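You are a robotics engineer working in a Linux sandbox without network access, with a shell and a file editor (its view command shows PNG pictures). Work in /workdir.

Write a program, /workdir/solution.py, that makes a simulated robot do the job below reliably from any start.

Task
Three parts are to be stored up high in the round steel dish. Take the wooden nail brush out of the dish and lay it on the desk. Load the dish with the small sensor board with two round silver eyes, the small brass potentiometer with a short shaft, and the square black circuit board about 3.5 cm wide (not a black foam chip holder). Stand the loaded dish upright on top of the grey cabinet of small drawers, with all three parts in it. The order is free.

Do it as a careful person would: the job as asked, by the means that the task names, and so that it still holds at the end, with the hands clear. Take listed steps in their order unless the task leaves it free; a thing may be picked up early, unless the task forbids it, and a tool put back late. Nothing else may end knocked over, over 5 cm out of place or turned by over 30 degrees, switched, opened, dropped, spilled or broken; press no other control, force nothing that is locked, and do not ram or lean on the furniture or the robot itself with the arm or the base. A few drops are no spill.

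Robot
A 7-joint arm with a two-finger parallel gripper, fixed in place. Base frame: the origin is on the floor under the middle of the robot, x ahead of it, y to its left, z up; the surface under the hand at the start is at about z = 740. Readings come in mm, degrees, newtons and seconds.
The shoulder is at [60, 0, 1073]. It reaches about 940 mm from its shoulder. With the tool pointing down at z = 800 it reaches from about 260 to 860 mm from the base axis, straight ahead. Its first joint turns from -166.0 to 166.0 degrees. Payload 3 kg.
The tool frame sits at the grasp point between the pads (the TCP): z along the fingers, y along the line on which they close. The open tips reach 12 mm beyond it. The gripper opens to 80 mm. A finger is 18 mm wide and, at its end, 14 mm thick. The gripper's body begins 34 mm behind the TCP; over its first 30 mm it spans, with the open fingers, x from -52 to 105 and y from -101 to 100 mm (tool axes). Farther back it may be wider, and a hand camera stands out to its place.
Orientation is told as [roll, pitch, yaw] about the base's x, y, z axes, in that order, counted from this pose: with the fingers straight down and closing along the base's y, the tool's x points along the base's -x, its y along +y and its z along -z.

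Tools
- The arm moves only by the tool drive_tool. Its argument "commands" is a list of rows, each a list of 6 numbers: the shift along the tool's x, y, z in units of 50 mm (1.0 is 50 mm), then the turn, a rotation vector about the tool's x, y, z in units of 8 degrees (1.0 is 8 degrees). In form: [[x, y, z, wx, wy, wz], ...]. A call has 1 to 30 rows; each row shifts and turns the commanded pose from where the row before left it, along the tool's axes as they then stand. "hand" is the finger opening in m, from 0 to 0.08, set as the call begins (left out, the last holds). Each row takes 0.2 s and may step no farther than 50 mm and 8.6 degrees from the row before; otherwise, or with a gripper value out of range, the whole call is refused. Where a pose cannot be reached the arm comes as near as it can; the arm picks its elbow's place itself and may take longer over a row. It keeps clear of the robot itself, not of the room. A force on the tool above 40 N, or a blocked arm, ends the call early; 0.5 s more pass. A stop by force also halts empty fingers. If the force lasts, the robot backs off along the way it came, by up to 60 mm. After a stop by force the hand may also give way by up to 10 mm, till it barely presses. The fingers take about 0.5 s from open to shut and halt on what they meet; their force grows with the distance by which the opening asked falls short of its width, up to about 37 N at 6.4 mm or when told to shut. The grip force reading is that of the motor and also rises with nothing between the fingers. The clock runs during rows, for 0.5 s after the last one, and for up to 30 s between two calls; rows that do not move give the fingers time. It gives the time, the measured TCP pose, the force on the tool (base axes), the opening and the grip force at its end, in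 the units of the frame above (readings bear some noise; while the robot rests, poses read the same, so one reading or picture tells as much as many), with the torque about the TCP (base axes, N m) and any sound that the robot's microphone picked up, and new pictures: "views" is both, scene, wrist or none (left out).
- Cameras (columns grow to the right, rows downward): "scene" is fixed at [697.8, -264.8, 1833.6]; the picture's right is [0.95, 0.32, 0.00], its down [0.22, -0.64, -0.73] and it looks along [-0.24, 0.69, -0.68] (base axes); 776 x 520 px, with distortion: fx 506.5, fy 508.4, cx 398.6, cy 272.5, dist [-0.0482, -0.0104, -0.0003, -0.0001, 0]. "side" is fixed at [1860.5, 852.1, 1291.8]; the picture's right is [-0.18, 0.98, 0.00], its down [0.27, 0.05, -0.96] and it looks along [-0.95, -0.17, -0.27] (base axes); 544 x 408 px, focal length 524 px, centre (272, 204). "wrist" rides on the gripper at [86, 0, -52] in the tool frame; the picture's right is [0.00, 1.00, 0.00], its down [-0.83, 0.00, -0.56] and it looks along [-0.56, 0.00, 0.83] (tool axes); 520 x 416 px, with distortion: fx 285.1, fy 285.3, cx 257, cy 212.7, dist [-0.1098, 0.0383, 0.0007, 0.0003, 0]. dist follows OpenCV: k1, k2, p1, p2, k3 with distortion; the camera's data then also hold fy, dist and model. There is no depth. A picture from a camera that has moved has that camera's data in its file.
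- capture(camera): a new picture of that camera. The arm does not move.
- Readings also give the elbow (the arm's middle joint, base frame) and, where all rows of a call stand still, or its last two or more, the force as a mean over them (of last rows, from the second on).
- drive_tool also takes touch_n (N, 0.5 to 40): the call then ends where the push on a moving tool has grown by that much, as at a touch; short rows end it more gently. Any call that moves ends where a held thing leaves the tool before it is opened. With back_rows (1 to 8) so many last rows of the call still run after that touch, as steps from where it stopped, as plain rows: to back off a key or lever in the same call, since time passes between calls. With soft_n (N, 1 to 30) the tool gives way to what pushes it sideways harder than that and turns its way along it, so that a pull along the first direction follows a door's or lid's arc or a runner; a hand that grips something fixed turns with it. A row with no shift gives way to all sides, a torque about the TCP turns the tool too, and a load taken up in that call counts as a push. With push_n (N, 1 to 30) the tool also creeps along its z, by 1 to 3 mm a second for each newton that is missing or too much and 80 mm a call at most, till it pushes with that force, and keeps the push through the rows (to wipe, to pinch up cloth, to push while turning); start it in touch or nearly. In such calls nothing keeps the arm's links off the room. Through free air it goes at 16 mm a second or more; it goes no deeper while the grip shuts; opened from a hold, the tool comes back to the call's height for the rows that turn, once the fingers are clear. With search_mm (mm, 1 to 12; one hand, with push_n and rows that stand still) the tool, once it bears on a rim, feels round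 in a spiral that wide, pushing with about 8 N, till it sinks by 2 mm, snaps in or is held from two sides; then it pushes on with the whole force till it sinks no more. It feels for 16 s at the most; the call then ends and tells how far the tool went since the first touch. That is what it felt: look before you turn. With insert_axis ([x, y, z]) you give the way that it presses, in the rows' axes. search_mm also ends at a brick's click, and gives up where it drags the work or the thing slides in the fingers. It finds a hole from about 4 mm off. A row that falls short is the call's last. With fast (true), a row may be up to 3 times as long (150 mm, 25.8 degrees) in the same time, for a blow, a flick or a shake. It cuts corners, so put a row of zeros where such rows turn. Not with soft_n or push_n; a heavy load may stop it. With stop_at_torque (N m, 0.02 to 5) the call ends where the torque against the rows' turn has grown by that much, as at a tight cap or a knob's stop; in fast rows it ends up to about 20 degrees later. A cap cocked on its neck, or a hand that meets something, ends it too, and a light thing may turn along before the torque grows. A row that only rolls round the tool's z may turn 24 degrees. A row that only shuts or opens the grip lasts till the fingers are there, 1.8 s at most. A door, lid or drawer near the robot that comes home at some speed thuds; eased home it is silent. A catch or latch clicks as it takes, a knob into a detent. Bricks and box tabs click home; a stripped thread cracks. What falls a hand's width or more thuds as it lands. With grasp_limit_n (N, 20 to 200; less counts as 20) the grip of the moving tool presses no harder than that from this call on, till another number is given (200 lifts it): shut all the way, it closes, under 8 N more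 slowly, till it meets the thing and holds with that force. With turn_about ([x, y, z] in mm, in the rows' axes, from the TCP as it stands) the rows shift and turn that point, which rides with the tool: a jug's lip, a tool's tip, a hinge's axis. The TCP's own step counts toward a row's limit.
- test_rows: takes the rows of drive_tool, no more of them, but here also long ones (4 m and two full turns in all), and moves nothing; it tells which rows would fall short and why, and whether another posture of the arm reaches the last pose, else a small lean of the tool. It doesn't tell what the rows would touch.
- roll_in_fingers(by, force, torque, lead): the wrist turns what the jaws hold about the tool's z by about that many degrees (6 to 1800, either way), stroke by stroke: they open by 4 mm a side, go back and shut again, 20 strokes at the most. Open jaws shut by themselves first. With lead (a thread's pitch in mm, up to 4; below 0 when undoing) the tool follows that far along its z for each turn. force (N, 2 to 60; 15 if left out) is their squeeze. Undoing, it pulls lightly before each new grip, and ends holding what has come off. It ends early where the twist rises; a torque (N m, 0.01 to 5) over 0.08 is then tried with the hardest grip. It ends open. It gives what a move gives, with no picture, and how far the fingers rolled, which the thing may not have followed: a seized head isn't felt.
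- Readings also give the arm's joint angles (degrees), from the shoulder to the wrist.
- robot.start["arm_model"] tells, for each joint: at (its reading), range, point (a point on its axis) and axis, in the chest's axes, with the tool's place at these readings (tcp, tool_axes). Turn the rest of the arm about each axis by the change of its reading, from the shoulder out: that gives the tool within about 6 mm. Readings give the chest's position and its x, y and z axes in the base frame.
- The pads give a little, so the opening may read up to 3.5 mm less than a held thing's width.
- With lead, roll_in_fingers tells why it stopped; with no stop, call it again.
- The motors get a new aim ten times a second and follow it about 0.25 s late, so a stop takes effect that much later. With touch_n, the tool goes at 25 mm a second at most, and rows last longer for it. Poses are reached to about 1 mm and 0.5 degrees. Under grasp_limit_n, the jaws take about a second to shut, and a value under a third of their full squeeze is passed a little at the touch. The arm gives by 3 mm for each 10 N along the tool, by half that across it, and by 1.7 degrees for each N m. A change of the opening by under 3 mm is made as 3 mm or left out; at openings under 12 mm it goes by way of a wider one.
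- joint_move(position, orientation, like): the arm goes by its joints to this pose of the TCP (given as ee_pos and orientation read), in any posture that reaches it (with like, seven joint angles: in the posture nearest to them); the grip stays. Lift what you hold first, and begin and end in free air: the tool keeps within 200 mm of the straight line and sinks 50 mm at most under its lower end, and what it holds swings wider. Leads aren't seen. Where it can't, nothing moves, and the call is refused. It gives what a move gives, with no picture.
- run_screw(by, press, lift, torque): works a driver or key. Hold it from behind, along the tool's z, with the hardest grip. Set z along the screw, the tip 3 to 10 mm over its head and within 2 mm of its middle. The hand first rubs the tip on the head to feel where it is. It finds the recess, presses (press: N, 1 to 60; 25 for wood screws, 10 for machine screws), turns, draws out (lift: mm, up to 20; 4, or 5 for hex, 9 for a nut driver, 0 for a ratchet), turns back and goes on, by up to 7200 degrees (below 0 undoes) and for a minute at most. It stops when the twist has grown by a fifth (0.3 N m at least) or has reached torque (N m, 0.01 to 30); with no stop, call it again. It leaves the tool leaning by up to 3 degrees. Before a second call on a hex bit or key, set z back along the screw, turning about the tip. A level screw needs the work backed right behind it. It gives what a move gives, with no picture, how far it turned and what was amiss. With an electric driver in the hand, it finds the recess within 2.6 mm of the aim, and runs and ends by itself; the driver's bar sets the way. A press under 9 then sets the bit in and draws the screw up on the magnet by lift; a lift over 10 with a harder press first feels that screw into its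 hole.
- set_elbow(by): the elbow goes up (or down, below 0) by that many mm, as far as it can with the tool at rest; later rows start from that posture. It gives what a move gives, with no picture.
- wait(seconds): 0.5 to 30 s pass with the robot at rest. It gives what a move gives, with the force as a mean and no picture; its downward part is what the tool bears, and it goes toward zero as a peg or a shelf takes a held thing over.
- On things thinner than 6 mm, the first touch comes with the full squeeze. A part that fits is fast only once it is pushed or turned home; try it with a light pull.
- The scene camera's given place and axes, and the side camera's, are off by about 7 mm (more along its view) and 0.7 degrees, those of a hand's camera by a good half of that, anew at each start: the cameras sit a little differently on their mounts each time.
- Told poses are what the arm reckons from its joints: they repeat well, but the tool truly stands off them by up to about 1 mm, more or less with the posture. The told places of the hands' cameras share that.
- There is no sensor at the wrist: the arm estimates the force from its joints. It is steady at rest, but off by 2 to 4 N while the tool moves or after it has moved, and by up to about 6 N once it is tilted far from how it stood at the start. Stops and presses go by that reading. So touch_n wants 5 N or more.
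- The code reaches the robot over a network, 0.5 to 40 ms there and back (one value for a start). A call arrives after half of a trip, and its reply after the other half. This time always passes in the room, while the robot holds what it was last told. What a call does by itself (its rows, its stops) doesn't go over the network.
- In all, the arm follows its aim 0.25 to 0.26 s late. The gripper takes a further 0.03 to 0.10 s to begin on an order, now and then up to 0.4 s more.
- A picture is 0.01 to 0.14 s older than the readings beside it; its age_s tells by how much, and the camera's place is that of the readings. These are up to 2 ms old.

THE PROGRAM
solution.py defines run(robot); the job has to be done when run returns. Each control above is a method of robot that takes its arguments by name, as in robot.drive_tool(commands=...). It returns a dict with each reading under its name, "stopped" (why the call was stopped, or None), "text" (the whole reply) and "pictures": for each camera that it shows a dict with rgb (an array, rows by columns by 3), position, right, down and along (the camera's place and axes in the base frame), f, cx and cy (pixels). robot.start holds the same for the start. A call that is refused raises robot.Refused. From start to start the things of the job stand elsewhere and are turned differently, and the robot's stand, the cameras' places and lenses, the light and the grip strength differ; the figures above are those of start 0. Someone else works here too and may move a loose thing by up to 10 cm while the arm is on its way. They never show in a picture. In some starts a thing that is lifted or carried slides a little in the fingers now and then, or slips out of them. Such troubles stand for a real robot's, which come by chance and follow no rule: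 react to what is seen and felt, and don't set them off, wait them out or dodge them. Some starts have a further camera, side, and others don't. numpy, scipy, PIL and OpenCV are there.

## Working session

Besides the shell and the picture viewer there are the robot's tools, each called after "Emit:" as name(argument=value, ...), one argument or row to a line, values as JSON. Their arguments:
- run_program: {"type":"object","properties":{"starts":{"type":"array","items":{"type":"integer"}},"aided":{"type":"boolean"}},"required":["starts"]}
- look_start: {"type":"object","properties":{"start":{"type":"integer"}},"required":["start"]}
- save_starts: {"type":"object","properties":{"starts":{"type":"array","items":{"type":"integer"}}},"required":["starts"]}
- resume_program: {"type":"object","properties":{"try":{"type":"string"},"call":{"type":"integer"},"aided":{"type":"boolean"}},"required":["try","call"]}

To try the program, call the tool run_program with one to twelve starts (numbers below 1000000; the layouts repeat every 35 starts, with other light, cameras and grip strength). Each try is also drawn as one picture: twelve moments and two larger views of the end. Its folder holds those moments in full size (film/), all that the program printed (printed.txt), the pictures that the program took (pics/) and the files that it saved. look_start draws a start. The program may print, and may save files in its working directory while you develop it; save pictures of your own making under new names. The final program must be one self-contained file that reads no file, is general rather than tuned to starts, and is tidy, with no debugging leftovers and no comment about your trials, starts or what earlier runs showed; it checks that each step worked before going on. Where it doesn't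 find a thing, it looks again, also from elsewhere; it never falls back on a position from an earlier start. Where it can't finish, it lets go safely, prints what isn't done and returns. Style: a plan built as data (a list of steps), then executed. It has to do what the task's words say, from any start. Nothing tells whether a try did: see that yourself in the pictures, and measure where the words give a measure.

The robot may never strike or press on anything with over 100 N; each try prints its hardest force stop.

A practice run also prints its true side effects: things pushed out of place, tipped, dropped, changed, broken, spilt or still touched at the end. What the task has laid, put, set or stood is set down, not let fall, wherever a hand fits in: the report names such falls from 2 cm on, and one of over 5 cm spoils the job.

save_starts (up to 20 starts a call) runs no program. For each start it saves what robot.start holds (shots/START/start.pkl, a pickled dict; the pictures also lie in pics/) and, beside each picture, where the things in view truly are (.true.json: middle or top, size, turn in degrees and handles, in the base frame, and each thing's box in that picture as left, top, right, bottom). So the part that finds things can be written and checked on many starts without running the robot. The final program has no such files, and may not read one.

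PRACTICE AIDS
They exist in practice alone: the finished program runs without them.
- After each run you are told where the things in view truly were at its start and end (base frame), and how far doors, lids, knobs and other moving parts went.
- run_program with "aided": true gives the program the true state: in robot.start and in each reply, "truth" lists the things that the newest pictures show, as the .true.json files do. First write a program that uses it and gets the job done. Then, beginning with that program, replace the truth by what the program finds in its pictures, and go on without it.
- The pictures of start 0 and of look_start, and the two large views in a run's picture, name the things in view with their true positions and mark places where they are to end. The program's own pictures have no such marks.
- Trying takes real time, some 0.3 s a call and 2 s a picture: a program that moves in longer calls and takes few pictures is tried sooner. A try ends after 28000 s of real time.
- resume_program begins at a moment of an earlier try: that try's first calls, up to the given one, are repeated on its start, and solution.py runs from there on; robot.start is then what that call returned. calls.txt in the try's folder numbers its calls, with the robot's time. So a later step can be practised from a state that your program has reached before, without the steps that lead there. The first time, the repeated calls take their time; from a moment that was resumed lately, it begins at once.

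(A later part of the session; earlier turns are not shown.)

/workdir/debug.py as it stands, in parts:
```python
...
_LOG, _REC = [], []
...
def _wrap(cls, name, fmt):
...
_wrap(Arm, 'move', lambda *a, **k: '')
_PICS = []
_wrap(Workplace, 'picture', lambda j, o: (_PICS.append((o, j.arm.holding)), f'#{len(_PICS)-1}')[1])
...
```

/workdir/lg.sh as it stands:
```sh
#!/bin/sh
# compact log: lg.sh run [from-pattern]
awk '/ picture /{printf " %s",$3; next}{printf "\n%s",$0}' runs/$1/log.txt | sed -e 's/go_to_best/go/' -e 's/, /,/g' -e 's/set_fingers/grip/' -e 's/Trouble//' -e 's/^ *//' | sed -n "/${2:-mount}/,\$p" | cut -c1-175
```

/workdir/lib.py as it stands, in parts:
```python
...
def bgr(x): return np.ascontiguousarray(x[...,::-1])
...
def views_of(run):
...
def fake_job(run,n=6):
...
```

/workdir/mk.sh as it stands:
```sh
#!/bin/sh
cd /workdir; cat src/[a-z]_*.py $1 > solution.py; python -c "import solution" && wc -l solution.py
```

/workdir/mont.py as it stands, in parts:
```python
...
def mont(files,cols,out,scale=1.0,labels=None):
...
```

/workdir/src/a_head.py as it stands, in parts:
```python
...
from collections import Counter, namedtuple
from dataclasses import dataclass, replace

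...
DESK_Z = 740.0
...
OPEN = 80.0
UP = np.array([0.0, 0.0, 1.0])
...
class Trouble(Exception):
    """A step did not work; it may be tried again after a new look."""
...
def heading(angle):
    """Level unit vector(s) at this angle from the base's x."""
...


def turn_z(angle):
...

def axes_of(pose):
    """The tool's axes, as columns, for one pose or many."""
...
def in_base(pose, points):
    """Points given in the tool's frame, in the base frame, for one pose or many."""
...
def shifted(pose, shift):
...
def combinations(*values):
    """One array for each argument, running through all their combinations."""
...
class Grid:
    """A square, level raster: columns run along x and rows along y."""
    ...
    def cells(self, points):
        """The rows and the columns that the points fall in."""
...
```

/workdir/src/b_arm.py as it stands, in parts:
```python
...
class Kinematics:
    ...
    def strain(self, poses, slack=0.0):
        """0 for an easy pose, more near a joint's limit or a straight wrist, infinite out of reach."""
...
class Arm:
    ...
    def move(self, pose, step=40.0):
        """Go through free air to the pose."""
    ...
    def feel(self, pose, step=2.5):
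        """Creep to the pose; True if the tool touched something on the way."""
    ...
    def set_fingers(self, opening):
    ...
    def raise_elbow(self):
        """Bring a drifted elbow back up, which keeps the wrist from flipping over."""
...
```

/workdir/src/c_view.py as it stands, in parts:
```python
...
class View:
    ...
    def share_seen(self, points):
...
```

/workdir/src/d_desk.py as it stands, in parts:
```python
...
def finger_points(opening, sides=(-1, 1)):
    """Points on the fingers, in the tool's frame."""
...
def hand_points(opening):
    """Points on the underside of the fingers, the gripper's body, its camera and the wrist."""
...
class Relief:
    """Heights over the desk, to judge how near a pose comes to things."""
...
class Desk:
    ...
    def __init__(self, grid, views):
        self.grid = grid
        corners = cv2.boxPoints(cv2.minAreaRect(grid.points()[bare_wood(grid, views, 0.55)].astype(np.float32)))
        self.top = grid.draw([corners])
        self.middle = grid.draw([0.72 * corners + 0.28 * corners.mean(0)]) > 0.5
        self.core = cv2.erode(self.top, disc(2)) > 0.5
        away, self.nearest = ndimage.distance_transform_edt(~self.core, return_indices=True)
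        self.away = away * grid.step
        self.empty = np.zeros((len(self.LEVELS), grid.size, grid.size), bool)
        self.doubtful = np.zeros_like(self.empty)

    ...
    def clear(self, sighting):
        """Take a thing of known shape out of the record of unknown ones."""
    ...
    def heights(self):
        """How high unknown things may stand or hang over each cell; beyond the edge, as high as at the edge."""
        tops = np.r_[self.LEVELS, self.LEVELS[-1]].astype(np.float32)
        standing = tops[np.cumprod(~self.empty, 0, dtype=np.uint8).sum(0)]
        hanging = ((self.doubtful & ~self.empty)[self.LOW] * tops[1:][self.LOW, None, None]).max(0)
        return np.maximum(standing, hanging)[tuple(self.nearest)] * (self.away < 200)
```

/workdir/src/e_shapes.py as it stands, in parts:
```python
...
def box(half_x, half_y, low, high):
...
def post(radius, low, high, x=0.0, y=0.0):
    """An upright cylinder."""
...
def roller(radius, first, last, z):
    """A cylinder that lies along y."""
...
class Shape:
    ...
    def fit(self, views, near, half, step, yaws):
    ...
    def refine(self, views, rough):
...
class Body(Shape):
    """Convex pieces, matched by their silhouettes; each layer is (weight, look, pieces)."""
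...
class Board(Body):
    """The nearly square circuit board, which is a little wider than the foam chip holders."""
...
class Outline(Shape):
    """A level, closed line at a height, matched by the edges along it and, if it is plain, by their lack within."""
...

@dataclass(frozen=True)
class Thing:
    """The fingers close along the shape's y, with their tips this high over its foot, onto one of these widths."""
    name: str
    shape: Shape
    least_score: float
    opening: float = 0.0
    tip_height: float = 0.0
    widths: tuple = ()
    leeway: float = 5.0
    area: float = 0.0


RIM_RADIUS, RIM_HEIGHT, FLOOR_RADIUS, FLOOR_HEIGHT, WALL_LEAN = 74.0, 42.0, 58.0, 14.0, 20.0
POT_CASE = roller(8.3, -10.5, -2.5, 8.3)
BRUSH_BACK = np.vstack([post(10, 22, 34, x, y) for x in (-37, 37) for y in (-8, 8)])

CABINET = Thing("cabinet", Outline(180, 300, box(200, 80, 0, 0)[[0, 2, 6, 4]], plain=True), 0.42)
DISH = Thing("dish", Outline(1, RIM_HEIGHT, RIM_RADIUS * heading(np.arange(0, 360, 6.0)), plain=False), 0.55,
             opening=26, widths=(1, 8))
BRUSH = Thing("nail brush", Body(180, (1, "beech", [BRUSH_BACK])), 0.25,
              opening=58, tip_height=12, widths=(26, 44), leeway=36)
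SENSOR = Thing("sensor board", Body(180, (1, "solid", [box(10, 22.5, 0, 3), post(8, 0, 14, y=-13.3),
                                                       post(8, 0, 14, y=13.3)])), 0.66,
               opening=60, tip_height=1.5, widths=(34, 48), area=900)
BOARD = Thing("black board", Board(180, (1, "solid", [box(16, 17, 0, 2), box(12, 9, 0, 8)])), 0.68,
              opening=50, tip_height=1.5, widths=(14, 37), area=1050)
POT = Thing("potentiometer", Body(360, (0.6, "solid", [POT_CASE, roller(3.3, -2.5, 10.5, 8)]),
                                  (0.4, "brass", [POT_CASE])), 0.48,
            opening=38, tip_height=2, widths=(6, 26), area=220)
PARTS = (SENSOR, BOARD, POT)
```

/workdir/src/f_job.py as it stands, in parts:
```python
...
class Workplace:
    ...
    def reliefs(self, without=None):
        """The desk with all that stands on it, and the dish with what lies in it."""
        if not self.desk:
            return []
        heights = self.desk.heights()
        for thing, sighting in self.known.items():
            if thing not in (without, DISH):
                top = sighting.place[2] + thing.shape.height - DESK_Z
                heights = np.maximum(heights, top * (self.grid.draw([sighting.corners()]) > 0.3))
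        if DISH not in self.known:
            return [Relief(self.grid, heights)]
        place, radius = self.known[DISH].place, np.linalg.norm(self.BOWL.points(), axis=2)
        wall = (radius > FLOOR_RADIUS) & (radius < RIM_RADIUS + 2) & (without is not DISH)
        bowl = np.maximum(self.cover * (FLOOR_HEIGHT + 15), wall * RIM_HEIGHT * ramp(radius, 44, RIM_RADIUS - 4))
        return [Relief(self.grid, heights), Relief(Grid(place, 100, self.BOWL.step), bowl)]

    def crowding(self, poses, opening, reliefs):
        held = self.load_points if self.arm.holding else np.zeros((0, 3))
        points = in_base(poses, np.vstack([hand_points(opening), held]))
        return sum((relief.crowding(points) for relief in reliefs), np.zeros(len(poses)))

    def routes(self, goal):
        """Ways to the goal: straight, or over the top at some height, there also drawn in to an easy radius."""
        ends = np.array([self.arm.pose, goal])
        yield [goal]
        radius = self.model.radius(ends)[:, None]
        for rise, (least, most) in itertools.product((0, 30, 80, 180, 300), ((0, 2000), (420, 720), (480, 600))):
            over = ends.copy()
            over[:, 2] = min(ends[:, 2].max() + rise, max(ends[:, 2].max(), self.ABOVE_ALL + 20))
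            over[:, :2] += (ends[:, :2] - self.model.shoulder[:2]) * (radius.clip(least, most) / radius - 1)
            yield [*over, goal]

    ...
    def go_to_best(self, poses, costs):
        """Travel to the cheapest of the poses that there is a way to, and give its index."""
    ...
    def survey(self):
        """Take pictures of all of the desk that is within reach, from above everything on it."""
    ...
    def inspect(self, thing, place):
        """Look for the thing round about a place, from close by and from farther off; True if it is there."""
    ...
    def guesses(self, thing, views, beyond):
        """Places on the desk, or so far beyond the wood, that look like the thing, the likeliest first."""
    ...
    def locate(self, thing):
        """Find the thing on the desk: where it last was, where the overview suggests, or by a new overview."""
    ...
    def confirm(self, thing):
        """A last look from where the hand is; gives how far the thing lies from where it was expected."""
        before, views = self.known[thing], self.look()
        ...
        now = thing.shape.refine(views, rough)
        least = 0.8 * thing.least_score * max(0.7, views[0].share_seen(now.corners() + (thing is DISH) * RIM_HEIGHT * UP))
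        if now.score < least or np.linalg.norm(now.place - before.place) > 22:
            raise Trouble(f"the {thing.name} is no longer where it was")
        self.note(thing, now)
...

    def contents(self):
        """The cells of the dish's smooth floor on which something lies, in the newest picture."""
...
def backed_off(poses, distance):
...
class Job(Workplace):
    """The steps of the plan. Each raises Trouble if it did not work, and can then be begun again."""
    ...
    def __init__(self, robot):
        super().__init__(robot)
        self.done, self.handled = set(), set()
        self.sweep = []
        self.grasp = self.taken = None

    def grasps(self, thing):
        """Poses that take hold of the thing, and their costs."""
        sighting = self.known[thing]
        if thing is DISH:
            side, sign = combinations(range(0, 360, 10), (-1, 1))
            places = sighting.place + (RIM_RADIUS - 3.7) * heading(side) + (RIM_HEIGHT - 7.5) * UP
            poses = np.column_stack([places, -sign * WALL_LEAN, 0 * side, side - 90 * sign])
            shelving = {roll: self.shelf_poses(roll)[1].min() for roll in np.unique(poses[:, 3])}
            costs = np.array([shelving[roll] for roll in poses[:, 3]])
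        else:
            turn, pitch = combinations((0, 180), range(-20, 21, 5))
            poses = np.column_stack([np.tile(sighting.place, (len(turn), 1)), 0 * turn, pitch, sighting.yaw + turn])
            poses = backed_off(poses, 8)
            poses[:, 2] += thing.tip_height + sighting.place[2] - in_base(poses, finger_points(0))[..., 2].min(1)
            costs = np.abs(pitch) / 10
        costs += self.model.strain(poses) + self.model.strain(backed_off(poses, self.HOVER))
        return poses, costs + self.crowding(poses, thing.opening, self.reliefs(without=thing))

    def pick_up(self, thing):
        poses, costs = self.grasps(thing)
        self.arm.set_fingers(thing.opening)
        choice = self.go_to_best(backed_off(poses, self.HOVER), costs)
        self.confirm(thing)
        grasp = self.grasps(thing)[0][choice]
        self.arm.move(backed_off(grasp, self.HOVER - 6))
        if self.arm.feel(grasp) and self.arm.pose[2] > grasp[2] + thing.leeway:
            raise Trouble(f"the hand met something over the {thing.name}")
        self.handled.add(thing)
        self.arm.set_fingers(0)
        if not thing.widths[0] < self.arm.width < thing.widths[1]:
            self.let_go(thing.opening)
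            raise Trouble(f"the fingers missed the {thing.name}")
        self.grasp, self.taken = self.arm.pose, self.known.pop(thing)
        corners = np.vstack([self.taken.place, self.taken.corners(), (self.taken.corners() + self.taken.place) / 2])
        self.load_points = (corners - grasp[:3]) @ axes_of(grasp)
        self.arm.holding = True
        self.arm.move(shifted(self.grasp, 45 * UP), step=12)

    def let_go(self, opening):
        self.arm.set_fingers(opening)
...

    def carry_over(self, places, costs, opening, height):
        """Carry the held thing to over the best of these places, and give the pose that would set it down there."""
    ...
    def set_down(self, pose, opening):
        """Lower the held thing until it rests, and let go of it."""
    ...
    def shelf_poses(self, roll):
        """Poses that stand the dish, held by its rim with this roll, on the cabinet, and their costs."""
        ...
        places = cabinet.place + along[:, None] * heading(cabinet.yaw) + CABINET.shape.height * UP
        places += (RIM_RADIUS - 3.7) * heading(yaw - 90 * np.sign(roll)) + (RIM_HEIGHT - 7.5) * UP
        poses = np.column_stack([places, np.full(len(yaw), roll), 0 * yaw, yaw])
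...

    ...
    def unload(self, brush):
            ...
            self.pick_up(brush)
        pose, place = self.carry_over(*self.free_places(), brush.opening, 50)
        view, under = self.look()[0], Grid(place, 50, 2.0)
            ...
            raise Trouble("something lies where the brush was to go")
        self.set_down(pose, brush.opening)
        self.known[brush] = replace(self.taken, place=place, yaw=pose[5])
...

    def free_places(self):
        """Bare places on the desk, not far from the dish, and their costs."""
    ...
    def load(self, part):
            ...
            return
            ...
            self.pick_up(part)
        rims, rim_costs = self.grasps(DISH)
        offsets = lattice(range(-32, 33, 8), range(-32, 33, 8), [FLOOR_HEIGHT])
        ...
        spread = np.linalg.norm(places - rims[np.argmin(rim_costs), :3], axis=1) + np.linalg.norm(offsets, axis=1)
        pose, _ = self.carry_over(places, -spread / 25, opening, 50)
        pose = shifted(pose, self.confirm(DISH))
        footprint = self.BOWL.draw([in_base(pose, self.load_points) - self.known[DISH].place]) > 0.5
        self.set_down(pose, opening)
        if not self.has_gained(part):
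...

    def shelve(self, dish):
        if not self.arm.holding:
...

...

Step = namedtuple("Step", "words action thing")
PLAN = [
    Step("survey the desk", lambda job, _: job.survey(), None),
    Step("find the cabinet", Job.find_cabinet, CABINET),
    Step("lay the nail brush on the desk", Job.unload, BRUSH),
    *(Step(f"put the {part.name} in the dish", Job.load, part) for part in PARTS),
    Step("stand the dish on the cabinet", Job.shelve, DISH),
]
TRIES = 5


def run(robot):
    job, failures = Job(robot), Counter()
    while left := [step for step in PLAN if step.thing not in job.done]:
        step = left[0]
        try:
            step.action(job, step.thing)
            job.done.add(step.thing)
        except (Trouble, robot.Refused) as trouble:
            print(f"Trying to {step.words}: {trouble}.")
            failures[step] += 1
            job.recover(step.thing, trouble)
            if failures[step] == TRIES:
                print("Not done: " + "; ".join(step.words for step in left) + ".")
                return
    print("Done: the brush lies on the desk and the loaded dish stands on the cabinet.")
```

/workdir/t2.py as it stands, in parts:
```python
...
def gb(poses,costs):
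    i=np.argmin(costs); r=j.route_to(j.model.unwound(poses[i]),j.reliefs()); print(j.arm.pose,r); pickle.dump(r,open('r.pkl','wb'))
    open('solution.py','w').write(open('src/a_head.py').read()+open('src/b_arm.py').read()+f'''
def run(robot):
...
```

```bash
cd /workdir && cat > sub.py <<'E'
def sub(f,a,b):
    s=open(f).read(); assert s.count(a)==1,(f,a,s.count(a)); open(f,'w').write(s.replace(a,b))
def between(f,a,b,new):
    s=open(f).read(); i=s.index(a); j=s.index(b,i) if b else len(s); open(f,'w').write(s[:i]+new+s[j:])
E
python - <<'E'
from sub import *
f='src/f_job.py'
between(f,'    def crowding','    def routes','''    def crowding(self, poses, opening, reliefs):
        points = in_base(poses, hand_points(0) + np.multiply.outer(opening, hand_points(1) - hand_points(0)))
        if self.arm.holding:
            points = np.hstack([points, in_base(poses, self.load_points)])
        return sum((relief.crowding(points) for relief in reliefs), np.zeros(len(poses)))

''')
sub(f,'''        return [Relief(self.grid, heights), Relief(Grid(place, 100, self.BOWL.step), bowl)]''','''        bowl += (bowl > 0) * (place[2] - DESK_Z)
        return [Relief(self.grid, heights), Relief(Grid(place, 100, self.BOWL.step), bowl)]''')
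between(f,'        self.done, self.handled','    def let_go','''        self.done, self.handled = set(), set()
        self.sweep, self.misses = [], []
        self.grasp = self.taken = None

    def rim_grasps(self, dish):
        side, sign = combinations(range(0, 360, 10), (-1, 1))
        places = dish.place + RIM_GRIP[0] * heading(side) + RIM_GRIP[1] * UP
        poses = np.column_stack([places, -sign * WALL_LEAN, 0 * side, side - 90 * sign])
        shelving = {roll: self.shelf_poses(roll)[1].min() for roll in (-WALL_LEAN, WALL_LEAN)}
        return poses, np.full(len(poses), DISH.play), np.array([shelving[roll] for roll in poses[:, 3]])

    @staticmethod
    def top_grasps(thing, sighting):
        turn, pitch, slide = combinations(range(0, 360, 15), range(-20, 21, 5), (-6, 0, 6))
        places = sighting.place + slide[:, None] * heading(sighting.yaw + turn)
        poses = backed_off(np.column_stack([places, 0 * turn, pitch, sighting.yaw + turn]), 8)
        poses[:, 2] += thing.tip_height + sighting.place[2] - in_base(poses, finger_points(0))[..., 2].min(1)
        openings = np.ptp(thing.shape.corners @ heading(turn + 90).T, axis=0) + thing.play
        askew, crosswise = np.abs((turn + 45) % 90 - 45), (turn + 45) % 180 >= 90
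        costs = np.abs(pitch) / 10 + np.abs(slide) / 8 + (askew / 13) ** 2 + 2.5 * crosswise
        return poses, openings, np.where(openings < OPEN, costs, np.inf)

    def grasps(self, thing):
        """Poses that take hold of the thing, the openings that they need, and their costs."""
        sighting = self.known[thing]
        poses, openings, costs = self.rim_grasps(sighting) if thing is DISH else self.top_grasps(thing, sighting)
        costs += self.model.strain(poses) + self.model.strain(backed_off(poses, self.HOVER))
        for miss in self.misses:
            alike = np.abs(axes_of(poses)[..., 1] @ axes_of(miss)[:, 1]) > 0.9
            costs += 5 * (alike & (np.linalg.norm(poses[:, :3] - miss[:3], axis=1) < 25))
        return poses, openings, costs + self.crowding(poses, openings, self.reliefs(without=thing))

    def pick_up(self, thing):
        poses, openings, costs = self.grasps(thing)
        choice = self.go_to_best(backed_off(poses, self.HOVER), costs)
        self.arm.set_fingers(openings[choice])
        self.confirm(thing)
        grasp = self.grasps(thing)[0][choice]
        self.arm.move(backed_off(grasp, self.HOVER - 6))
        self.misses.append(grasp)
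        if self.arm.feel(grasp) and self.arm.pose[2] > grasp[2] + thing.leeway:
            raise Trouble(f"the hand met something over the {thing.name}")
        self.handled.add(thing)
        self.arm.set_fingers(0)
        if not thing.widths[0] < self.arm.width < thing.widths[1]:
            self.let_go(openings[choice])
            raise Trouble(f"the fingers missed the {thing.name}")
        self.misses.pop()
        self.grasp, self.taken = self.arm.pose, self.known.pop(thing)
        corners = np.vstack([self.taken.place, self.taken.corners(), (self.taken.corners() + self.taken.place) / 2])
        self.load_points = (corners - self.grasp[:3]) @ axes_of(self.grasp)
        self.arm.holding = True
        self.arm.move(shifted(self.grasp, 45 * UP), step=12)

''')
sub(f,"places += (RIM_RADIUS - 3.7) * heading(yaw - 90 * np.sign(roll)) + (RIM_HEIGHT - 7.5) * UP","places += RIM_GRIP[0] * heading(yaw - 90 * np.sign(roll)) + RIM_GRIP[1] * UP")
sub(f,"        pose, place = self.carry_over(*self.free_places(), brush.opening, 50)","        opening = self.arm.width + brush.play\n        pose, place = self.carry_over(*self.free_places(), opening, 50)")
sub(f,"self.set_down(pose, brush.opening)","self.set_down(pose, opening)")
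sub(f,"rims, rim_costs = self.grasps(DISH)","rims, _, rim_costs = self.grasps(DISH)")
between(f,'    def shelve','Step = namedtuple','''    def look_for_spills(self):
        """Parts that lie on the desk again have to be loaded anew."""
        self.survey()
        self.locate(DISH)
        self.cover = self.contents()
        self.handled.clear()
        for part in PARTS:
            if any(self.inspect(part, place) for place in self.guesses(part, self.overview, 12)):
                self.done.discard(part)

    def shelve(self, dish):
        if not self.arm.holding:
            self.locate(dish)
            self.pick_up(dish)
        poses, costs = self.shelf_poses(np.sign(self.grasp[3]) * WALL_LEAN)
        pose = poses[self.go_to_best(shifted(poses, 40 * UP), costs)]
        self.set_down(pose, dish.play)
        place = np.r_[in_base(pose, self.load_points)[0, :2], DESK_Z + CABINET.shape.height]
        self.known[dish] = replace(self.taken, place=place)

    def check_shelf(self, dish):
        """The dish has to stand well within the cabinet's top, as full as it was."""
        if not self.inspect(dish, self.known[dish].place):
            raise Trouble("the dish is not to be seen on the cabinet")
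        cabinet = self.known[CABINET]
        offset = (self.known[dish].place - cabinet.place) @ turn_z(cabinet.yaw)
        if np.any(np.abs(offset[:2]) + FLOOR_RADIUS > cabinet.shape.corners.max(0)[:2]):
            raise Trouble("the dish stands over the cabinet's edge")
        if self.contents().sum() * self.BOWL.step ** 2 < 0.6 * sum(part.area for part in PARTS):
            raise Trouble("the parts are not all to be seen in the dish")

    def recover(self, thing, trouble):
        """Get clear, and take stock after a slip."""
        if isinstance(trouble, Slipped):
            below = np.r_[in_base(self.arm.pose, self.load_points)[0, :2], DESK_Z]
            self.known[thing] = replace(self.taken, place=below)
        self.arm.raise_elbow()
        self.arm.move(shifted(self.arm.pose, 30 * UP))
        if isinstance(trouble, Slipped) and thing is DISH:
            self.look_for_spills()

    def put_back(self):
        """Set a held thing down where it was taken from, or else where it is."""
        if self.arm.holding:
            with suppress(*FAILURES):
                self.go_to_best([shifted(self.grasp, 45 * UP)], [0])
            self.arm.feel(np.r_[self.arm.pose[:2], DESK_Z, self.arm.pose[3:]])
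            self.let_go(self.arm.width + 15)


''')
between(f,'Step = namedtuple',None,'''Step = namedtuple("Step", "words action thing")
PLAN = [
    Step("survey the desk", lambda job, _: job.survey(), None),
    Step("find the cabinet", Job.find_cabinet, CABINET),
    Step("lay the nail brush on the desk", Job.unload, BRUSH),
    *(Step(f"put the {part.name} in the dish", Job.load, part) for part in PARTS),
    Step("stand the dish on the cabinet", Job.shelve, DISH),
    Step("check the dish on the cabinet", Job.check_shelf, DISH),
]
TRIES = 6


def run(robot):
    job, tries, failures = Job(robot), Counter(), (Trouble, robot.Refused)
    while left := [step for step in PLAN if (step.action, step.thing) not in job.done]:
        step = left[0]
        if tries[step] == TRIES:
            with suppress(*failures):
                job.put_back()
            print("Not done: " + "; ".join(step.words for step in left) + ".")
            return
        tries[step] += 1
        try:
            step.action(job, step.thing)
            job.done.add((step.action, step.thing))
        except failures as trouble:
            print(f"Trying to {step.words}: {trouble}.")
            with suppress(*failures):
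                job.recover(step.thing, trouble)
    print("Done: the brush lies on the desk and the loaded dish stands on the cabinet.")
''')
sub(f,"self.done.discard(part)","self.done.discard((Job.load, part))")
sub(f,"with suppress(*FAILURES):","with suppress(Trouble):")
sub('src/a_head.py',"from dataclasses","from contextlib import suppress\nfrom dataclasses")
f='src/e_shapes.py'
between(f,'@dataclass(frozen=True)',None,'''@dataclass(frozen=True)
class Thing:
    """How a thing is told and taken: the fingers open by play more than it is wide, and close along its y if they can.

    Their tips go to tip_height over its foot, or to leeway above that, and must end between the two widths.
    """
    name: str
    shape: Shape
    least_score: float
    play: float = 16.0
    tip_height: float = 0.0
    widths: tuple = ()
    leeway: float = 5.0
    area: float = 0.0


RIM_RADIUS, RIM_HEIGHT, FLOOR_RADIUS, FLOOR_HEIGHT, WALL_LEAN = 74.0, 42.0, 58.0, 14.0, 20.0
RIM_GRIP = (RIM_RADIUS - 3.7, RIM_HEIGHT - 7.5)
POT_CASE = roller(8.3, -10.5, -2.5, 8.3)
POT_SHAFT = roller(3.3, -2.5, 10.5, 8)
BRUSH_BACK = np.vstack([post(10, 22, 34, x, y) for x in (-37, 37) for y in (-8, 8)])
SENSOR_PIECES = [box(10, 22.5, 0, 3), post(8, 0, 14, y=-13.3), post(8, 0, 14, y=13.3)]

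CABINET = Thing("cabinet", Outline(180, 300, box(200, 80, 0, 0)[[0, 2, 6, 4]], plain=True), 0.42)
DISH = Thing("dish", Outline(1, RIM_HEIGHT, RIM_RADIUS * heading(np.arange(0, 360, 6.0)), plain=False), 0.55,
             play=26, widths=(1, 8))
BRUSH = Thing("nail brush", Body(180, (1, "beech", [BRUSH_BACK])), 0.25,
              play=22, tip_height=12, widths=(26, 44), leeway=36)
SENSOR = Thing("sensor board", Body(180, (1, "solid", SENSOR_PIECES)), 0.66,
               tip_height=1.5, widths=(10, 48), area=900)
BOARD = Thing("black board", Board(180, (1, "solid", [box(16, 17, 0, 2), box(12, 9, 0, 8)])), 0.68,
              tip_height=-2, widths=(14, 37), leeway=7, area=1050)
POT = Thing("potentiometer", Body(360, (0.6, "solid", [POT_CASE, POT_SHAFT]), (0.4, "brass", [POT_CASE])), 0.48,
            tip_height=2, widths=(6, 26), area=220)
PARTS = (SENSOR, BOARD, POT)
''')
E
./mk.sh debug.py
```

```text
1134 solution.py
```

Emit:
run_program(
  starts=[2,0,3,4],
)

```text
start 2: the program ran to its end; ended at 305 s after 193 calls; force stops 0; side effects: none; picture: runs/015_start2/film.png
truly, at the start (base frame, mm): nail brush middle [300.0, 390.0, 771.0], turned 0.0 degrees; electronics desk top [580.0, 500.0, 740.0], turned 0.0 degrees; distance sensor middle [635.0, 316.0, 747.0], turned -85.0 degrees; parts dish top [300.0, 390.0, 754.0], turned 0.0 degrees; brass potentiometer middle [676.0, 289.0, 748.0], turned -42.0 degrees; stepper driver board middle [696.0, 496.0, 744.0], turned 168.0 degrees; steel parts dish middle [300.0, 390.0, 761.0], turned 0.0 degrees; small parts cabinet top top [90.0, 885.0, 1040.0], turned 0.0 degrees
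truly, at the end (base frame, mm): nail brush middle [530.0, 399.0, 757.0], turned 0.0 degrees; electronics desk top [580.0, 500.0, 740.0], turned 0.0 degrees; distance sensor middle [106.0, 872.0, 1061.0], turned 68.0 degrees; parts dish top [90.0, 886.0, 1054.0], turned 154.0 degrees; brass potentiometer middle [62.0, 870.0, 1062.0], turned 110.0 degrees; stepper driver board middle [73.0, 904.0, 1058.0], turned 40.0 degrees; steel parts dish middle [90.0, 886.0, 1061.0], turned 154.0 degrees; small parts cabinet top top [90.0, 885.0, 1040.0], turned 0.0 degrees; brass potentiometer shaft middle [54.0, 879.0, 1062.0], turned to 0.0 degrees (shut 0.0, open 300.0); driver chip middle [74.0, 896.0, 1061.0], turned 40.0 degrees; top second small parts cabinet drawer middle [42.0, 880.0, 988.0], slid to 0.0 (shut 0.0, open 125.0); top third small parts cabinet drawer middle [139.0, 880.0, 988.0], slid to 0.0 (shut 0.0, open 125.0); top left small parts cabinet drawer middle [-55.0, 880.0, 988.0], slid to 0.0 (shut 0.0, open 125.0); top right small parts cabinet drawer middle [236.0, 880.0, 988.0], slid to 0.0 (shut 0.0, open 125.0); second second small parts cabinet drawer middle [42.0, 880.0, 915.0], slid to 0.0 (shut 0.0, open 125.0); second third small parts cabinet drawer middle [139.0, 880.0, 915.0], slid to 0.0 (shut 0.0, open 125.0)
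truly, parts that move: top second small parts cabinet drawer slides from 0 (shut) to 125 (open) mm: 0 at the start, 0 to 0 on the way, 0 at the end; top left small parts cabinet drawer slides from 0 (shut) to 125 (open) mm: 0 at the start, 0 to 0 on the way, 0 at the end; top third small parts cabinet drawer slides from 0 (shut) to 125 (open) mm: 0 at the start, 0 to 0 on the way, 0 at the end; second second small parts cabinet drawer slides from 0 (shut) to 125 (open) mm: 0 at the start, 0 to 0 on the way, 0 at the end; second left small parts cabinet drawer slides from 0 (shut) to 125 (open) mm: 0 at the start, 0 to 0 on the way, 0 at the end; second third small parts cabinet drawer slides from 0 (shut) to 125 (open) mm: 0 at the start, 0 to 0 on the way, 0 at the end; top right small parts cabinet drawer slides from 0 (shut) to 125 (open) mm: 0 at the start, 0 to 0 on the way, 0 at the end; third second small parts cabinet drawer slides from 0 (shut) to 125 (open) mm: 0 at the start, 0 to 0 on the way, 0 at the end
Done: the brush lies on the desk and the loaded dish stands on the cabinet.

start 0: the program ran to its end; ended at 409 s after 282 calls; force stops 0; side effects: none; picture: runs/015_start0/film.png
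truly, at the start (base frame, mm): nail brush middle [200.0, 390.0, 771.0], turned 0.0 degrees; electronics desk top [480.0, 500.0, 740.0], turned 0.0 degrees; distance sensor middle [290.0, 268.0, 747.0], turned 26.0 degrees; parts dish top [200.0, 390.0, 754.0], turned 0.0 degrees; brass potentiometer middle [575.0, 391.0, 748.0], turned -44.0 degrees; stepper driver board middle [607.0, 328.0, 744.0], turned 161.0 degrees; steel parts dish middle [200.0, 390.0, 761.0], turned 0.0 degrees; small parts cabinet top top [-10.0, 885.0, 1040.0], turned 0.0 degrees
truly, at the end (base frame, mm): nail brush middle [433.0, 400.0, 757.0], turned 0.0 degrees; electronics desk top [480.0, 500.0, 740.0], turned 0.0 degrees; distance sensor middle [12.0, 880.0, 1061.0], turned 77.0 degrees; parts dish top [-7.0, 879.0, 1054.0], turned 149.0 degrees; brass potentiometer middle [-8.0, 847.0, 1063.0], turned 161.0 degrees; stepper driver board middle [-33.0, 881.0, 1058.0], turned -14.0 degrees; steel parts dish middle [-7.0, 879.0, 1061.0], turned 149.0 degrees; small parts cabinet top top [-10.0, 885.0, 1040.0], turned 0.0 degrees; brass potentiometer shaft middle [-20.0, 846.0, 1062.0], turned to 0.0 degrees (shut 0.0, open 300.0); driver chip middle [-39.0, 877.0, 1061.0], turned -14.0 degrees; top third small parts cabinet drawer middle [39.0, 880.0, 988.0], slid to 0.0 (shut 0.0, open 125.0); top second small parts cabinet drawer middle [-58.0, 880.0, 988.0], slid to 0.0 (shut 0.0, open 125.0); top right small parts cabinet drawer middle [136.0, 880.0, 988.0], slid to 0.0 (shut 0.0, open 125.0); spare relay middle [-156.0, 831.0, 978.0], turned 7.0 degrees; top left small parts cabinet drawer middle [-155.0, 880.0, 988.0], slid to 0.0 (shut 0.0, open 125.0); spare relay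 middle [-183.0, 831.0, 978.0], turned -1.0 degrees
truly, parts that move: top left small parts cabinet drawer slides from 0 (shut) to 125 (open) mm: 0 at the start, 0 to 0 on the way, 0 at the end; top second small parts cabinet drawer slides from 0 (shut) to 125 (open) mm: 0 at the start, 0 to 0 on the way, 0 at the end; top third small parts cabinet drawer slides from 0 (shut) to 125 (open) mm: 0 at the start, 0 to 0 on the way, 0 at the end; second left small parts cabinet drawer slides from 0 (shut) to 125 (open) mm: 0 at the start, 0 to 0 on the way, 0 at the end; top right small parts cabinet drawer slides from 0 (shut) to 125 (open) mm: 0 at the start, 0 to 0 on the way, 0 at the end; second right small parts cabinet drawer slides from 0 (shut) to 125 (open) mm: 0 at the start, 0 to 0 on the way, 0 at the end; voltage dial turns from 0 (shut) to 270 (open) degrees: 0 at the start, 0 to 0 on the way, 0 at the end; heat dial turns from 0 (shut) to 270 (open) degrees: 0 at the start, 0 to 0 on the way, 0 at the end
Trying to put the sensor board in the dish: the dish is no longer where it was.
Done: the brush lies on the desk and the loaded dish stands on the cabinet.

start 3: the program ran to its end; ended at 341 s after 222 calls; force stops 0; side effects: none; picture: runs/015_start3/film.png
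truly, at the start (base frame, mm): nail brush middle [200.0, 390.0, 771.0], turned 0.0 degrees; electronics desk top [480.0, 500.0, 740.0], turned 0.0 degrees; distance sensor middle [455.0, 304.0, 747.0], turned 18.0 degrees; parts dish top [200.0, 390.0, 754.0], turned 0.0 degrees; brass potentiometer middle [493.0, 401.0, 748.0], turned -42.0 degrees; stepper driver board middle [732.0, 385.0, 744.0], turned 53.0 degrees; steel parts dish middle [200.0, 390.0, 761.0], turned 0.0 degrees; small parts cabinet top top [-10.0, 885.0, 1040.0], turned 0.0 degrees
truly, at the end (base frame, mm): nail brush middle [386.0, 401.0, 757.0], turned 0.0 degrees; electronics desk top [480.0, 500.0, 740.0], turned 0.0 degrees; distance sensor middle [-14.0, 868.0, 1061.0], turned -40.0 degrees; parts dish top [-5.0, 882.0, 1054.0], turned -55.0 degrees; brass potentiometer middle [-15.0, 921.0, 1062.0], turned 75.0 degrees; stepper driver board middle [24.0, 892.0, 1058.0], turned 19.0 degrees; steel parts dish middle [-5.0, 882.0, 1061.0], turned -55.0 degrees; small parts cabinet top top [-10.0, 885.0, 1040.0], turned 0.0 degrees; driver chip middle [22.0, 884.0, 1061.0], turned 19.0 degrees; brass potentiometer shaft middle [-8.0, 929.0, 1058.0], turned to 0.0 degrees (shut 0.0, open 300.0); top third small parts cabinet drawer middle [39.0, 880.0, 988.0], slid to 0.0 (shut 0.0, open 125.0); top second small parts cabinet drawer middle [-58.0, 880.0, 988.0], slid to 0.0 (shut 0.0, open 125.0); top right small parts cabinet drawer middle [136.0, 880.0, 988.0], slid to 0.0 (shut 0.0, open 125.0); top left small parts cabinet drawer middle [-155.0, 880.0, 988.0], slid to 0.0 (shut 0.0, open 125.0); second third small parts cabinet drawer middle [39.0, 880.0, 915.0], slid to 0.0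 (shut 0.0, open 125.0); second second small parts cabinet drawer middle [-58.0, 880.0, 915.0], slid to 0.0 (shut 0.0, open 125.0)
truly, parts that move: top second small parts cabinet drawer slides from 0 (shut) to 125 (open) mm: 0 at the start, 0 to 0 on the way, 0 at the end; top third small parts cabinet drawer slides from 0 (shut) to 125 (open) mm: 0 at the start, 0 to 0 on the way, 0 at the end; top left small parts cabinet drawer slides from 0 (shut) to 125 (open) mm: 0 at the start, 0 to 0 on the way, 0 at the end; top right small parts cabinet drawer slides from 0 (shut) to 125 (open) mm: 0 at the start, 0 to 0 on the way, 0 at the end; second second small parts cabinet drawer slides from 0 (shut) to 125 (open) mm: 0 at the start, 0 to 0 on the way, 0 at the end; second third small parts cabinet drawer slides from 0 (shut) to 125 (open) mm: 0 at the start, 0 to 0 on the way, 0 at the end; second left small parts cabinet drawer slides from 0 (shut) to 125 (open) mm: 0 at the start, 0 to 0 on the way, 0 at the end; second right small parts cabinet drawer slides from 0 (shut) to 125 (open) mm: 0 at the start, 0 to 0 on the way, 0 at the end
Trying to put the potentiometer in the dish: the potentiometer is no longer where it was.
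Trying to put the potentiometer in the dish: the hand met something over the potentiometer.
Done: the brush lies on the desk and the loaded dish stands on the cabinet.

start 4: the program ran to its end; ended at 393 s after 250 calls; force stops 0; side effects: none; picture: runs/015_start4/film.png
truly, at the start (base frame, mm): nail brush middle [340.0, -200.0, 771.0], turned -90.0 degrees; electronics desk top [450.0, -480.0, 740.0], turned -90.0 degrees; distance sensor middle [255.0, -520.0, 747.0], turned -116.0 degrees; parts dish top [340.0, -200.0, 754.0], turned -90.0 degrees; brass potentiometer middle [346.0, -405.0, 748.0], turned -52.0 degrees; stepper driver board middle [229.0, -633.0, 744.0], turned 40.0 degrees; steel parts dish middle [340.0, -200.0, 761.0], turned -90.0 degrees; small parts cabinet top top [835.0, 10.0, 1040.0], turned -90.0 degrees
truly, at the end (base frame, mm): nail brush middle [362.0, -609.0, 757.0], turned -89.0 degrees; electronics desk top [450.0, -480.0, 740.0], turned -90.0 degrees; distance sensor middle [312.0, -204.0, 761.0], turned -96.0 degrees; parts dish top [340.0, -200.0, 754.0], turned -90.0 degrees; brass potentiometer middle [346.0, -404.0, 748.0], turned -53.0 degrees; stepper driver board middle [358.0, -215.0, 758.0], turned 51.0 degrees; steel parts dish middle [340.0, -200.0, 761.0], turned -90.0 degrees; small parts cabinet top top [835.0, 10.0, 1040.0], turned -90.0 degrees; brass potentiometer shaft middle [356.0, -410.0, 748.0], turned to 0.0 degrees (shut 0.0, open 300.0); soldering iron middle [506.0, -414.0, 780.0], turned -90.0 degrees; iron stand middle [505.0, -428.0, 763.0], turned -90.0 degrees; driver chip middle [360.0, -222.0, 761.0], turned 51.0 degrees; black jumper cap middle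 [367.0, -207.0, 761.0], turned 51.0 degrees; tin of brass wool middle [590.0, -435.0, 755.0], turned -90.0 degrees; iron cord middle [583.0, -325.0, 751.0]; LED lamp board middle [505.0, -200.0, 749.0], turned -90.0 degrees
truly, parts that move: top second small parts cabinet drawer slides from 0 (shut) to 125 (open) mm: 0 at the start, 0 to 0 on the way, 0 at the end; top left small parts cabinet drawer slides from 0 (shut) to 125 (open) mm: 0 at the start, 0 to 0 on the way, 0 at the end; top third small parts cabinet drawer slides from 0 (shut) to 125 (open) mm: 0 at the start, 0 to 0 on the way, 0 at the end; second second small parts cabinet drawer slides from 0 (shut) to 125 (open) mm: 0 at the start, 0 to 0 on the way, 0 at the end; second left small parts cabinet drawer slides from 0 (shut) to 125 (open) mm: 0 at the start, 0 to 0 on the way, 0 at the end; top right small parts cabinet drawer slides from 0 (shut) to 125 (open) mm: 0 at the start, 0 to 0 on the way, 0 at the end; second right small parts cabinet drawer slides from 0 (shut) to 125 (open) mm: 0 at the start, 0 to 0 on the way, 0 at the end; supply power key slides from 0 (shut) to 2 (open) mm: -0 at the start, -0 to -0 on the way, -0 at the end
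Trying to put the black board in the dish: the fingers missed the black board.
Trying to put the potentiometer in the dish: the dish is no longer where it was.
Trying to put the potentiometer in the dish: the dish is no longer where it was.
Trying to put the potentiometer in the dish: the dish is no longer where it was.
Trying to put the potentiometer in the dish: the dish is no longer where it was.
Trying to put the potentiometer in the dish: the dish is no longer where it was.
Trying to put the potentiometer in the dish: the dish is no longer where it was.
Not done: put the potentiometer in the dish; stand the dish on the cabinet; check the dish on the cabinet.
```

```bash
cd /workdir && ./lg.sh 015_start4 'spot black board (' | head -40; echo ===; ./lg.sh 015_start3 'guesses pot' | head -24; echo ===;  ./lg.sh 015_start0 | grep -B3 -A6 RAISED
```

```text
185.9 spot black board ([228,-635,740],39,0.86)
190.5 go [254,-623,807,0,20,24] cost 7.3 q [-64,40,-6,102,-26,40,-72]
191.6 grip 57 -> 56.9 #25
191.6 confirm black board [0.7,2.7,0.0] ([229,-633,740],39,0.89)
198.6 feel True at [237.0,-629.5,755.1] aim [236.5,-629.2,752.4] F [-0.5,0.5,2.0] w 56.9
200.3 grip 0 -> 4.3
202.1 grip 57 -> 57.0
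209.7 go [400,-176,980,0,24,19] cost 0.3 q [-30,-10,10,143,-14,67,-32] #26
209.7 spot dish ([337,-197,740],0,0.82)
209.7 contents 548 new 0
216.5 go [291,-616,874,0,24,15] cost 0.2 q [-59,36,-7,98,-24,54,-63] #27
216.5 spot black board ([217,-632,740],12,0.74)
223.0 go [216,-632,808,0,0,102] cost 2.7 q [-88,40,13,103,-14,39,-170]
224.4 grip 48 -> 48.0 #28
224.4 confirm black board [2.7,-1.3,0.0] ([219,-633,740],10,0.84)
231.0 feel True at [219.2,-633.6,752.9] aim [219.2,-633.5,750.0] F [-2.5,-0.3,0.6] w 48.0
232.3 grip 0 -> 31.0
233.9 route_to via [[219,-634,817],[355,-214,817]]
246.2 go [356,-215,817,0,-10,140] cost -1.7 q [-73,8,35,156,-9,28,-170] #29
246.2 confirm dish [6.0,-2.0,0.0] ([343,-199,740],-18,0.53)
252.5 feel True at [360.5,-216.7,768.9] aim [360.9,-216.4,754.7] F [-1.2,0.6,1.7] w 31.0
253.8 grip 41 -> 40.9
261.4 go [382,-145,978,0,24,55] cost 1.1 q [-44,-25,29,156,-14,54,-63] #30
261.4 spot dish ([337,-199,740],0,0.83)
261.4 contents 2160 new 1568
261.4 guesses potentiometer [[352,-400],[474,-738],[514,-740],[256,-526]]
267.3 go [390,-348,868,0,24,54] cost 0.2 q [-60,11,18,140,-49,37,-56] #31
267.3 spot potentiometer ([349,-407,740],216,0.75)
272.4 go [350,-406,812,0,0,36] cost 0.1 q [-80,22,23,136,-20,24,-76]
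273.6 grip 37 -> 37.0 #32
273.6 confirm potentiometer [1.4,2.6,0.0] ([351,-404,740],216,0.7)
280.1 feel False at [350.8,-403.5,754.9] aim [350.7,-404.1,754.0] F [-1.2,-0.6,-0.1] w 37.0
281.4 grip 0 -> 21.2
282.9 route_to via [[351,-403,819],[344,-169,819]]
292.9 go [344,-169,819,0,-10,76] cost 0.0 q [-108,5,75,166,16,17,-124] #33
292.9 confirm RAISED ('the dish is no longer where it was') [344,-169,819,0,-10,76] [-108,5,75,166,16,17,-124] None
301.2 go [376,-145,978,0,24,54] cost 0.5 q [-42,-26,28,158,-14,54,-63] #34
301.2 spot dish ([336,-199,740],1,0.84)
308.0 go [342,-168,819,0,-10,75] cost -0.1 q [-28,2,-1,165,31,18,-135] #35
308.0 confirm RAISED ('the dish is no longer where it was') [342,-168,819,0,-10,75] [-28,2,-1,165,31,18,-135] None
===
199.5 guesses potentiometer [[498,400],[736,530],[736,572],[820,528]]
206.4 go [512,463,867,0,24,79] cost 0.3 q [53,44,-5,82,-9,76,-26] #24
206.4 spot potentiometer ([499,401,740],228,0.76)
212.1 go [499,401,812,0,0,48] cost 0.0 q [50,31,-7,117,6,32,-10]
213.5 grip 37 -> 36.8 #25
213.5 confirm RAISED ('the potentiometer is no longer where it was') [499,401,812,0,0,48] [50,31,-7,117,6,32,-10] None
218.7 go [509,409,866,0,18,43] cost 1.7 q [49,35,-8,98,5,66,-4] #26
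218.7 spot potentiometer ([441,362,740],2,0.76)
222.5 go [489,408,916,0,24,43] cost 1.3 q [50,32,-8,94,4,78,-2] #27
222.5 spot potentiometer ([441,362,740],5,0.76)
228.0 go [442,362,812,0,0,95] cost 3.4 q [42,23,1,132,-1,25,-51]
229.3 grip 33 -> 32.8 #28
229.3 confirm potentiometer [1.2,1.4,0.0] ([443,364,740],5,0.76)
235.4 feel True at [442.2,363.2,764.2] aim [442.6,363.5,754.0] F [0.5,1.9,-0.3] w 32.8
238.3 go [434,426,868,0,24,98] cost 0.7 q [57,28,-4,109,-16,62,-34] #29
238.3 spot potentiometer ([446,362,740],4,0.75)
244.4 go [452,360,812,0,0,169] cost 3.1 q [28,24,13,130,-13,26,-117]
245.8 grip 39 -> 38.8 #30
245.8 confirm potentiometer [0.0,0.8,0.0] ([446,362,740],-18,0.77)
252.9 feel False at [450.9,359.0,753.7] aim [450.8,359.1,754.0] F [1.4,0.0,1.3] w 38.8
254.2 grip 0 -> 15.8
255.8 route_to via [[451,359,818],[173,397,818]]
268.4 go [173,397,818,0,0,167] cost 0.4 q [49,11,22,153,-14,18,-83] #31
268.4 confirm dish [4.0,4.0,0.0] ([203,394,740],-17,0.43)
===
212.2 grip 0 -> 43.7
213.8 route_to via [[330,322,848],[197,397,848]]
222.0 go [189,375,818,0,10,75] cost -3.8 q [53,11,17,150,-8,31,2] #34
222.0 confirm RAISED ('the dish is no longer where it was') [189,375,818,0,10,75] [53,11,17,150,-8,31,2] None
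227.4 go [219,454,979,0,24,70] cost 0.2 q [52,9,19,119,-3,76,2] #35
227.4 spot dish ([130,406,740],0,0.79)
230.7 go [144,432,972,0,30,62] cost 0.5 q [54,7,22,124,5,79,12] #36
230.7 spot dish ([129,405,740],0,0.71)
237.5 go [114,397,818,0,10,35] cost -4.1 q [58,11,22,151,7,27,38] #37
237.5 confirm dish [5.0,-1.0,0.0] ([134,404,740],-17,0.6)
```

```bash
cd /workdir && python - <<'E'
from lib import *
d,vs=views_of('015_start4'); d3,v3=views_of('015_start3')
ims=[bgr(vs[33].rgb*(0.5+0.5*vs[33].seen[...,None])).astype(np.uint8),bgr(vs[29].rgb*(0.5+0.5*vs[29].seen[...,None])).astype(np.uint8),bgr(vs[25].rgb),bgr(v3[28].rgb)]
mont(ims,2,'v/a.png',0.9)
E
```

```text
(no output)
```

View /workdir/v/a.png

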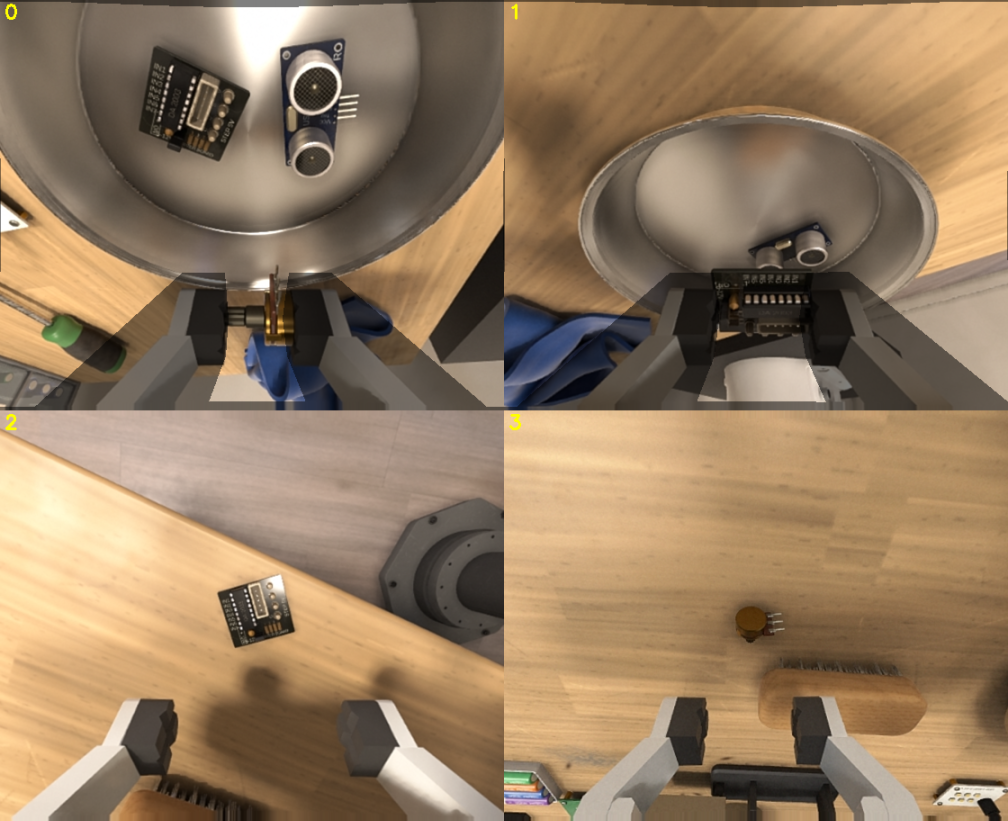

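```bash
cd /workdir && python - <<'E'
from sub import *
f='src/f_job.py'
sub(f,'''        least = 0.8 * thing.least_score * max(0.7, views[0].share_seen(now.corners() + (thing is DISH) * RIM_HEIGHT * UP))
        if now.score < least or np.linalg.norm(now.place - before.place) > 22:''','''        share = views[0].share_seen(now.corners() + RIM_HEIGHT * UP) if thing is DISH else 1
        if now.score < 0.8 * thing.least_score * max(share, 0.35) or np.linalg.norm(now.place - before.place) > 15:''')
sub(f,"-spread / 25, opening, 50)","-spread / 25, opening, 65)")
sub(f,'''        askew, crosswise = np.abs((turn + 45) % 90 - 45), (turn + 45) % 180 >= 90
        costs = np.abs(pitch) / 10 + np.abs(slide) / 8 + (askew / 13) ** 2 + 2.5 * crosswise
''','''        openings += 2 * thing.pins * np.abs(heading(turn)[:, 1])
        askew, crosswise = np.abs((turn + 45) % 90 - 45), (turn + 45) % 180 >= 90
        costs = np.abs(pitch) / thing.easy_lean + np.abs(slide) / 8 + (askew / 12) ** 2 + 3 * crosswise
''')
f='src/e_shapes.py'
sub(f,"    area: float = 0.0\n","    easy_lean: float = 10.0\n    pins: float = 0.0\n    area: float = 0.0\n")
sub(f,"widths=(10, 48), area=900","widths=(10, 48), pins=7, area=900")
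sub(f,"leeway=7, area=1050","leeway=7, easy_lean=4, area=1050")
sub(f,"widths=(6, 26), area=220","widths=(6, 26), pins=9, area=220")
sub('debug.py',"_PICS = []","""_wrap(Job, 'grasps', lambda j, o, t: (_REC.append(('grasp', len(_PICS) - 1, t.name, j.known[t].place, j.reliefs(without=t)[0].layers[0][0].astype(np.float16), o[0][np.argmin(o[2])], o[1][np.argmin(o[2])], o[2].min())), '')[1])
_PICS = []""")
E
python - <<'E'
from lib import *
d,vs=views_of('015_start4')
for i in (29,33,35):
    s=DISH.shape.refine([vs[i]],DISH.shape.fit([vs[i]],np.array([337,-199,740.]),26,2.0,[0]))
    print(i,s.place,s.score,vs[i].share_seen(s.corners()+42*UP))
G,j,d=fake_job('015_start4',25)
h=j.desk.heights(); r,c=j.grid.cells(np.array([229,-633.]))
np.set_printoptions(linewidth=200); print(h[r-14:r+15:1,c-14:c+15:1].astype(int)[::2,::2])
E
```

```text
29 [ 343.01333333 -199.01333333  740.        ] 0.5347819328308105 0.76666665
33 [ 341.99333333 -196.98666667  740.        ] 0.2910240590572357 0.51666665
35 [ 341.99333333 -195.99333333  740.        ] 0.29097115993499756 0.53333336
[[ 0  0  0  0  0  0  0  0  0  0  0  0  0  0  0]
 [ 0  0  0  0  0  0  0  0  0  0  0  0  0  0  0]
 [ 0  0  0  0  0  0  0  0  0  0  0  0  0  0  0]
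 [ 0  0  0  0  0  0  0  0  0  0  0  0  0  0  0]
 [40 40 40 40 40  0  0  0  0  0  0  0  0  0  0]
 [ 0  0  0  0  0  0  0  0  0  0  0  0  0  0  0]
 [ 0  0  0  0  0  0  0 12 12  0  0  0  0  0  0]
 [ 0  0  0  0  0  0 12 20 16 12  0  0  0  0  0]
 [ 0  0  0  0  0  0 28 12 20  0  0  0  0  0  0]
 [ 0  0  0  0  0  0  0  0  0  0  0  0  0  0  0]
 [ 0  0  0  0  0  0  0  0  0  0  0  0  0  0  0]
 [ 0  0  0  0  0  0  0  0  0  0  0  0  0  0  0]
 [ 0  0  0  0  0  0  0  0  0  0  0  0  0  0  0]
 [ 0  0  0  0  0  0  0  0  0  0  0  0  0  0  0]
 [48 48 48 48 48  0  0  0  0  0  0  0  0  0  0]]
```

```bash
cd /workdir && python - <<'E'
from sub import *
f='src/d_desk.py'
sub(f,"        away, self.nearest","        self.inner = ndimage.distance_transform_edt(self.core) * grid.step > 45\n        away, self.nearest")
sub(f,"np.maximum(standing, hanging)[","np.maximum(standing, hanging * self.inner)[")
E
./mk.sh debug.py
```

```text
1139 solution.py
```

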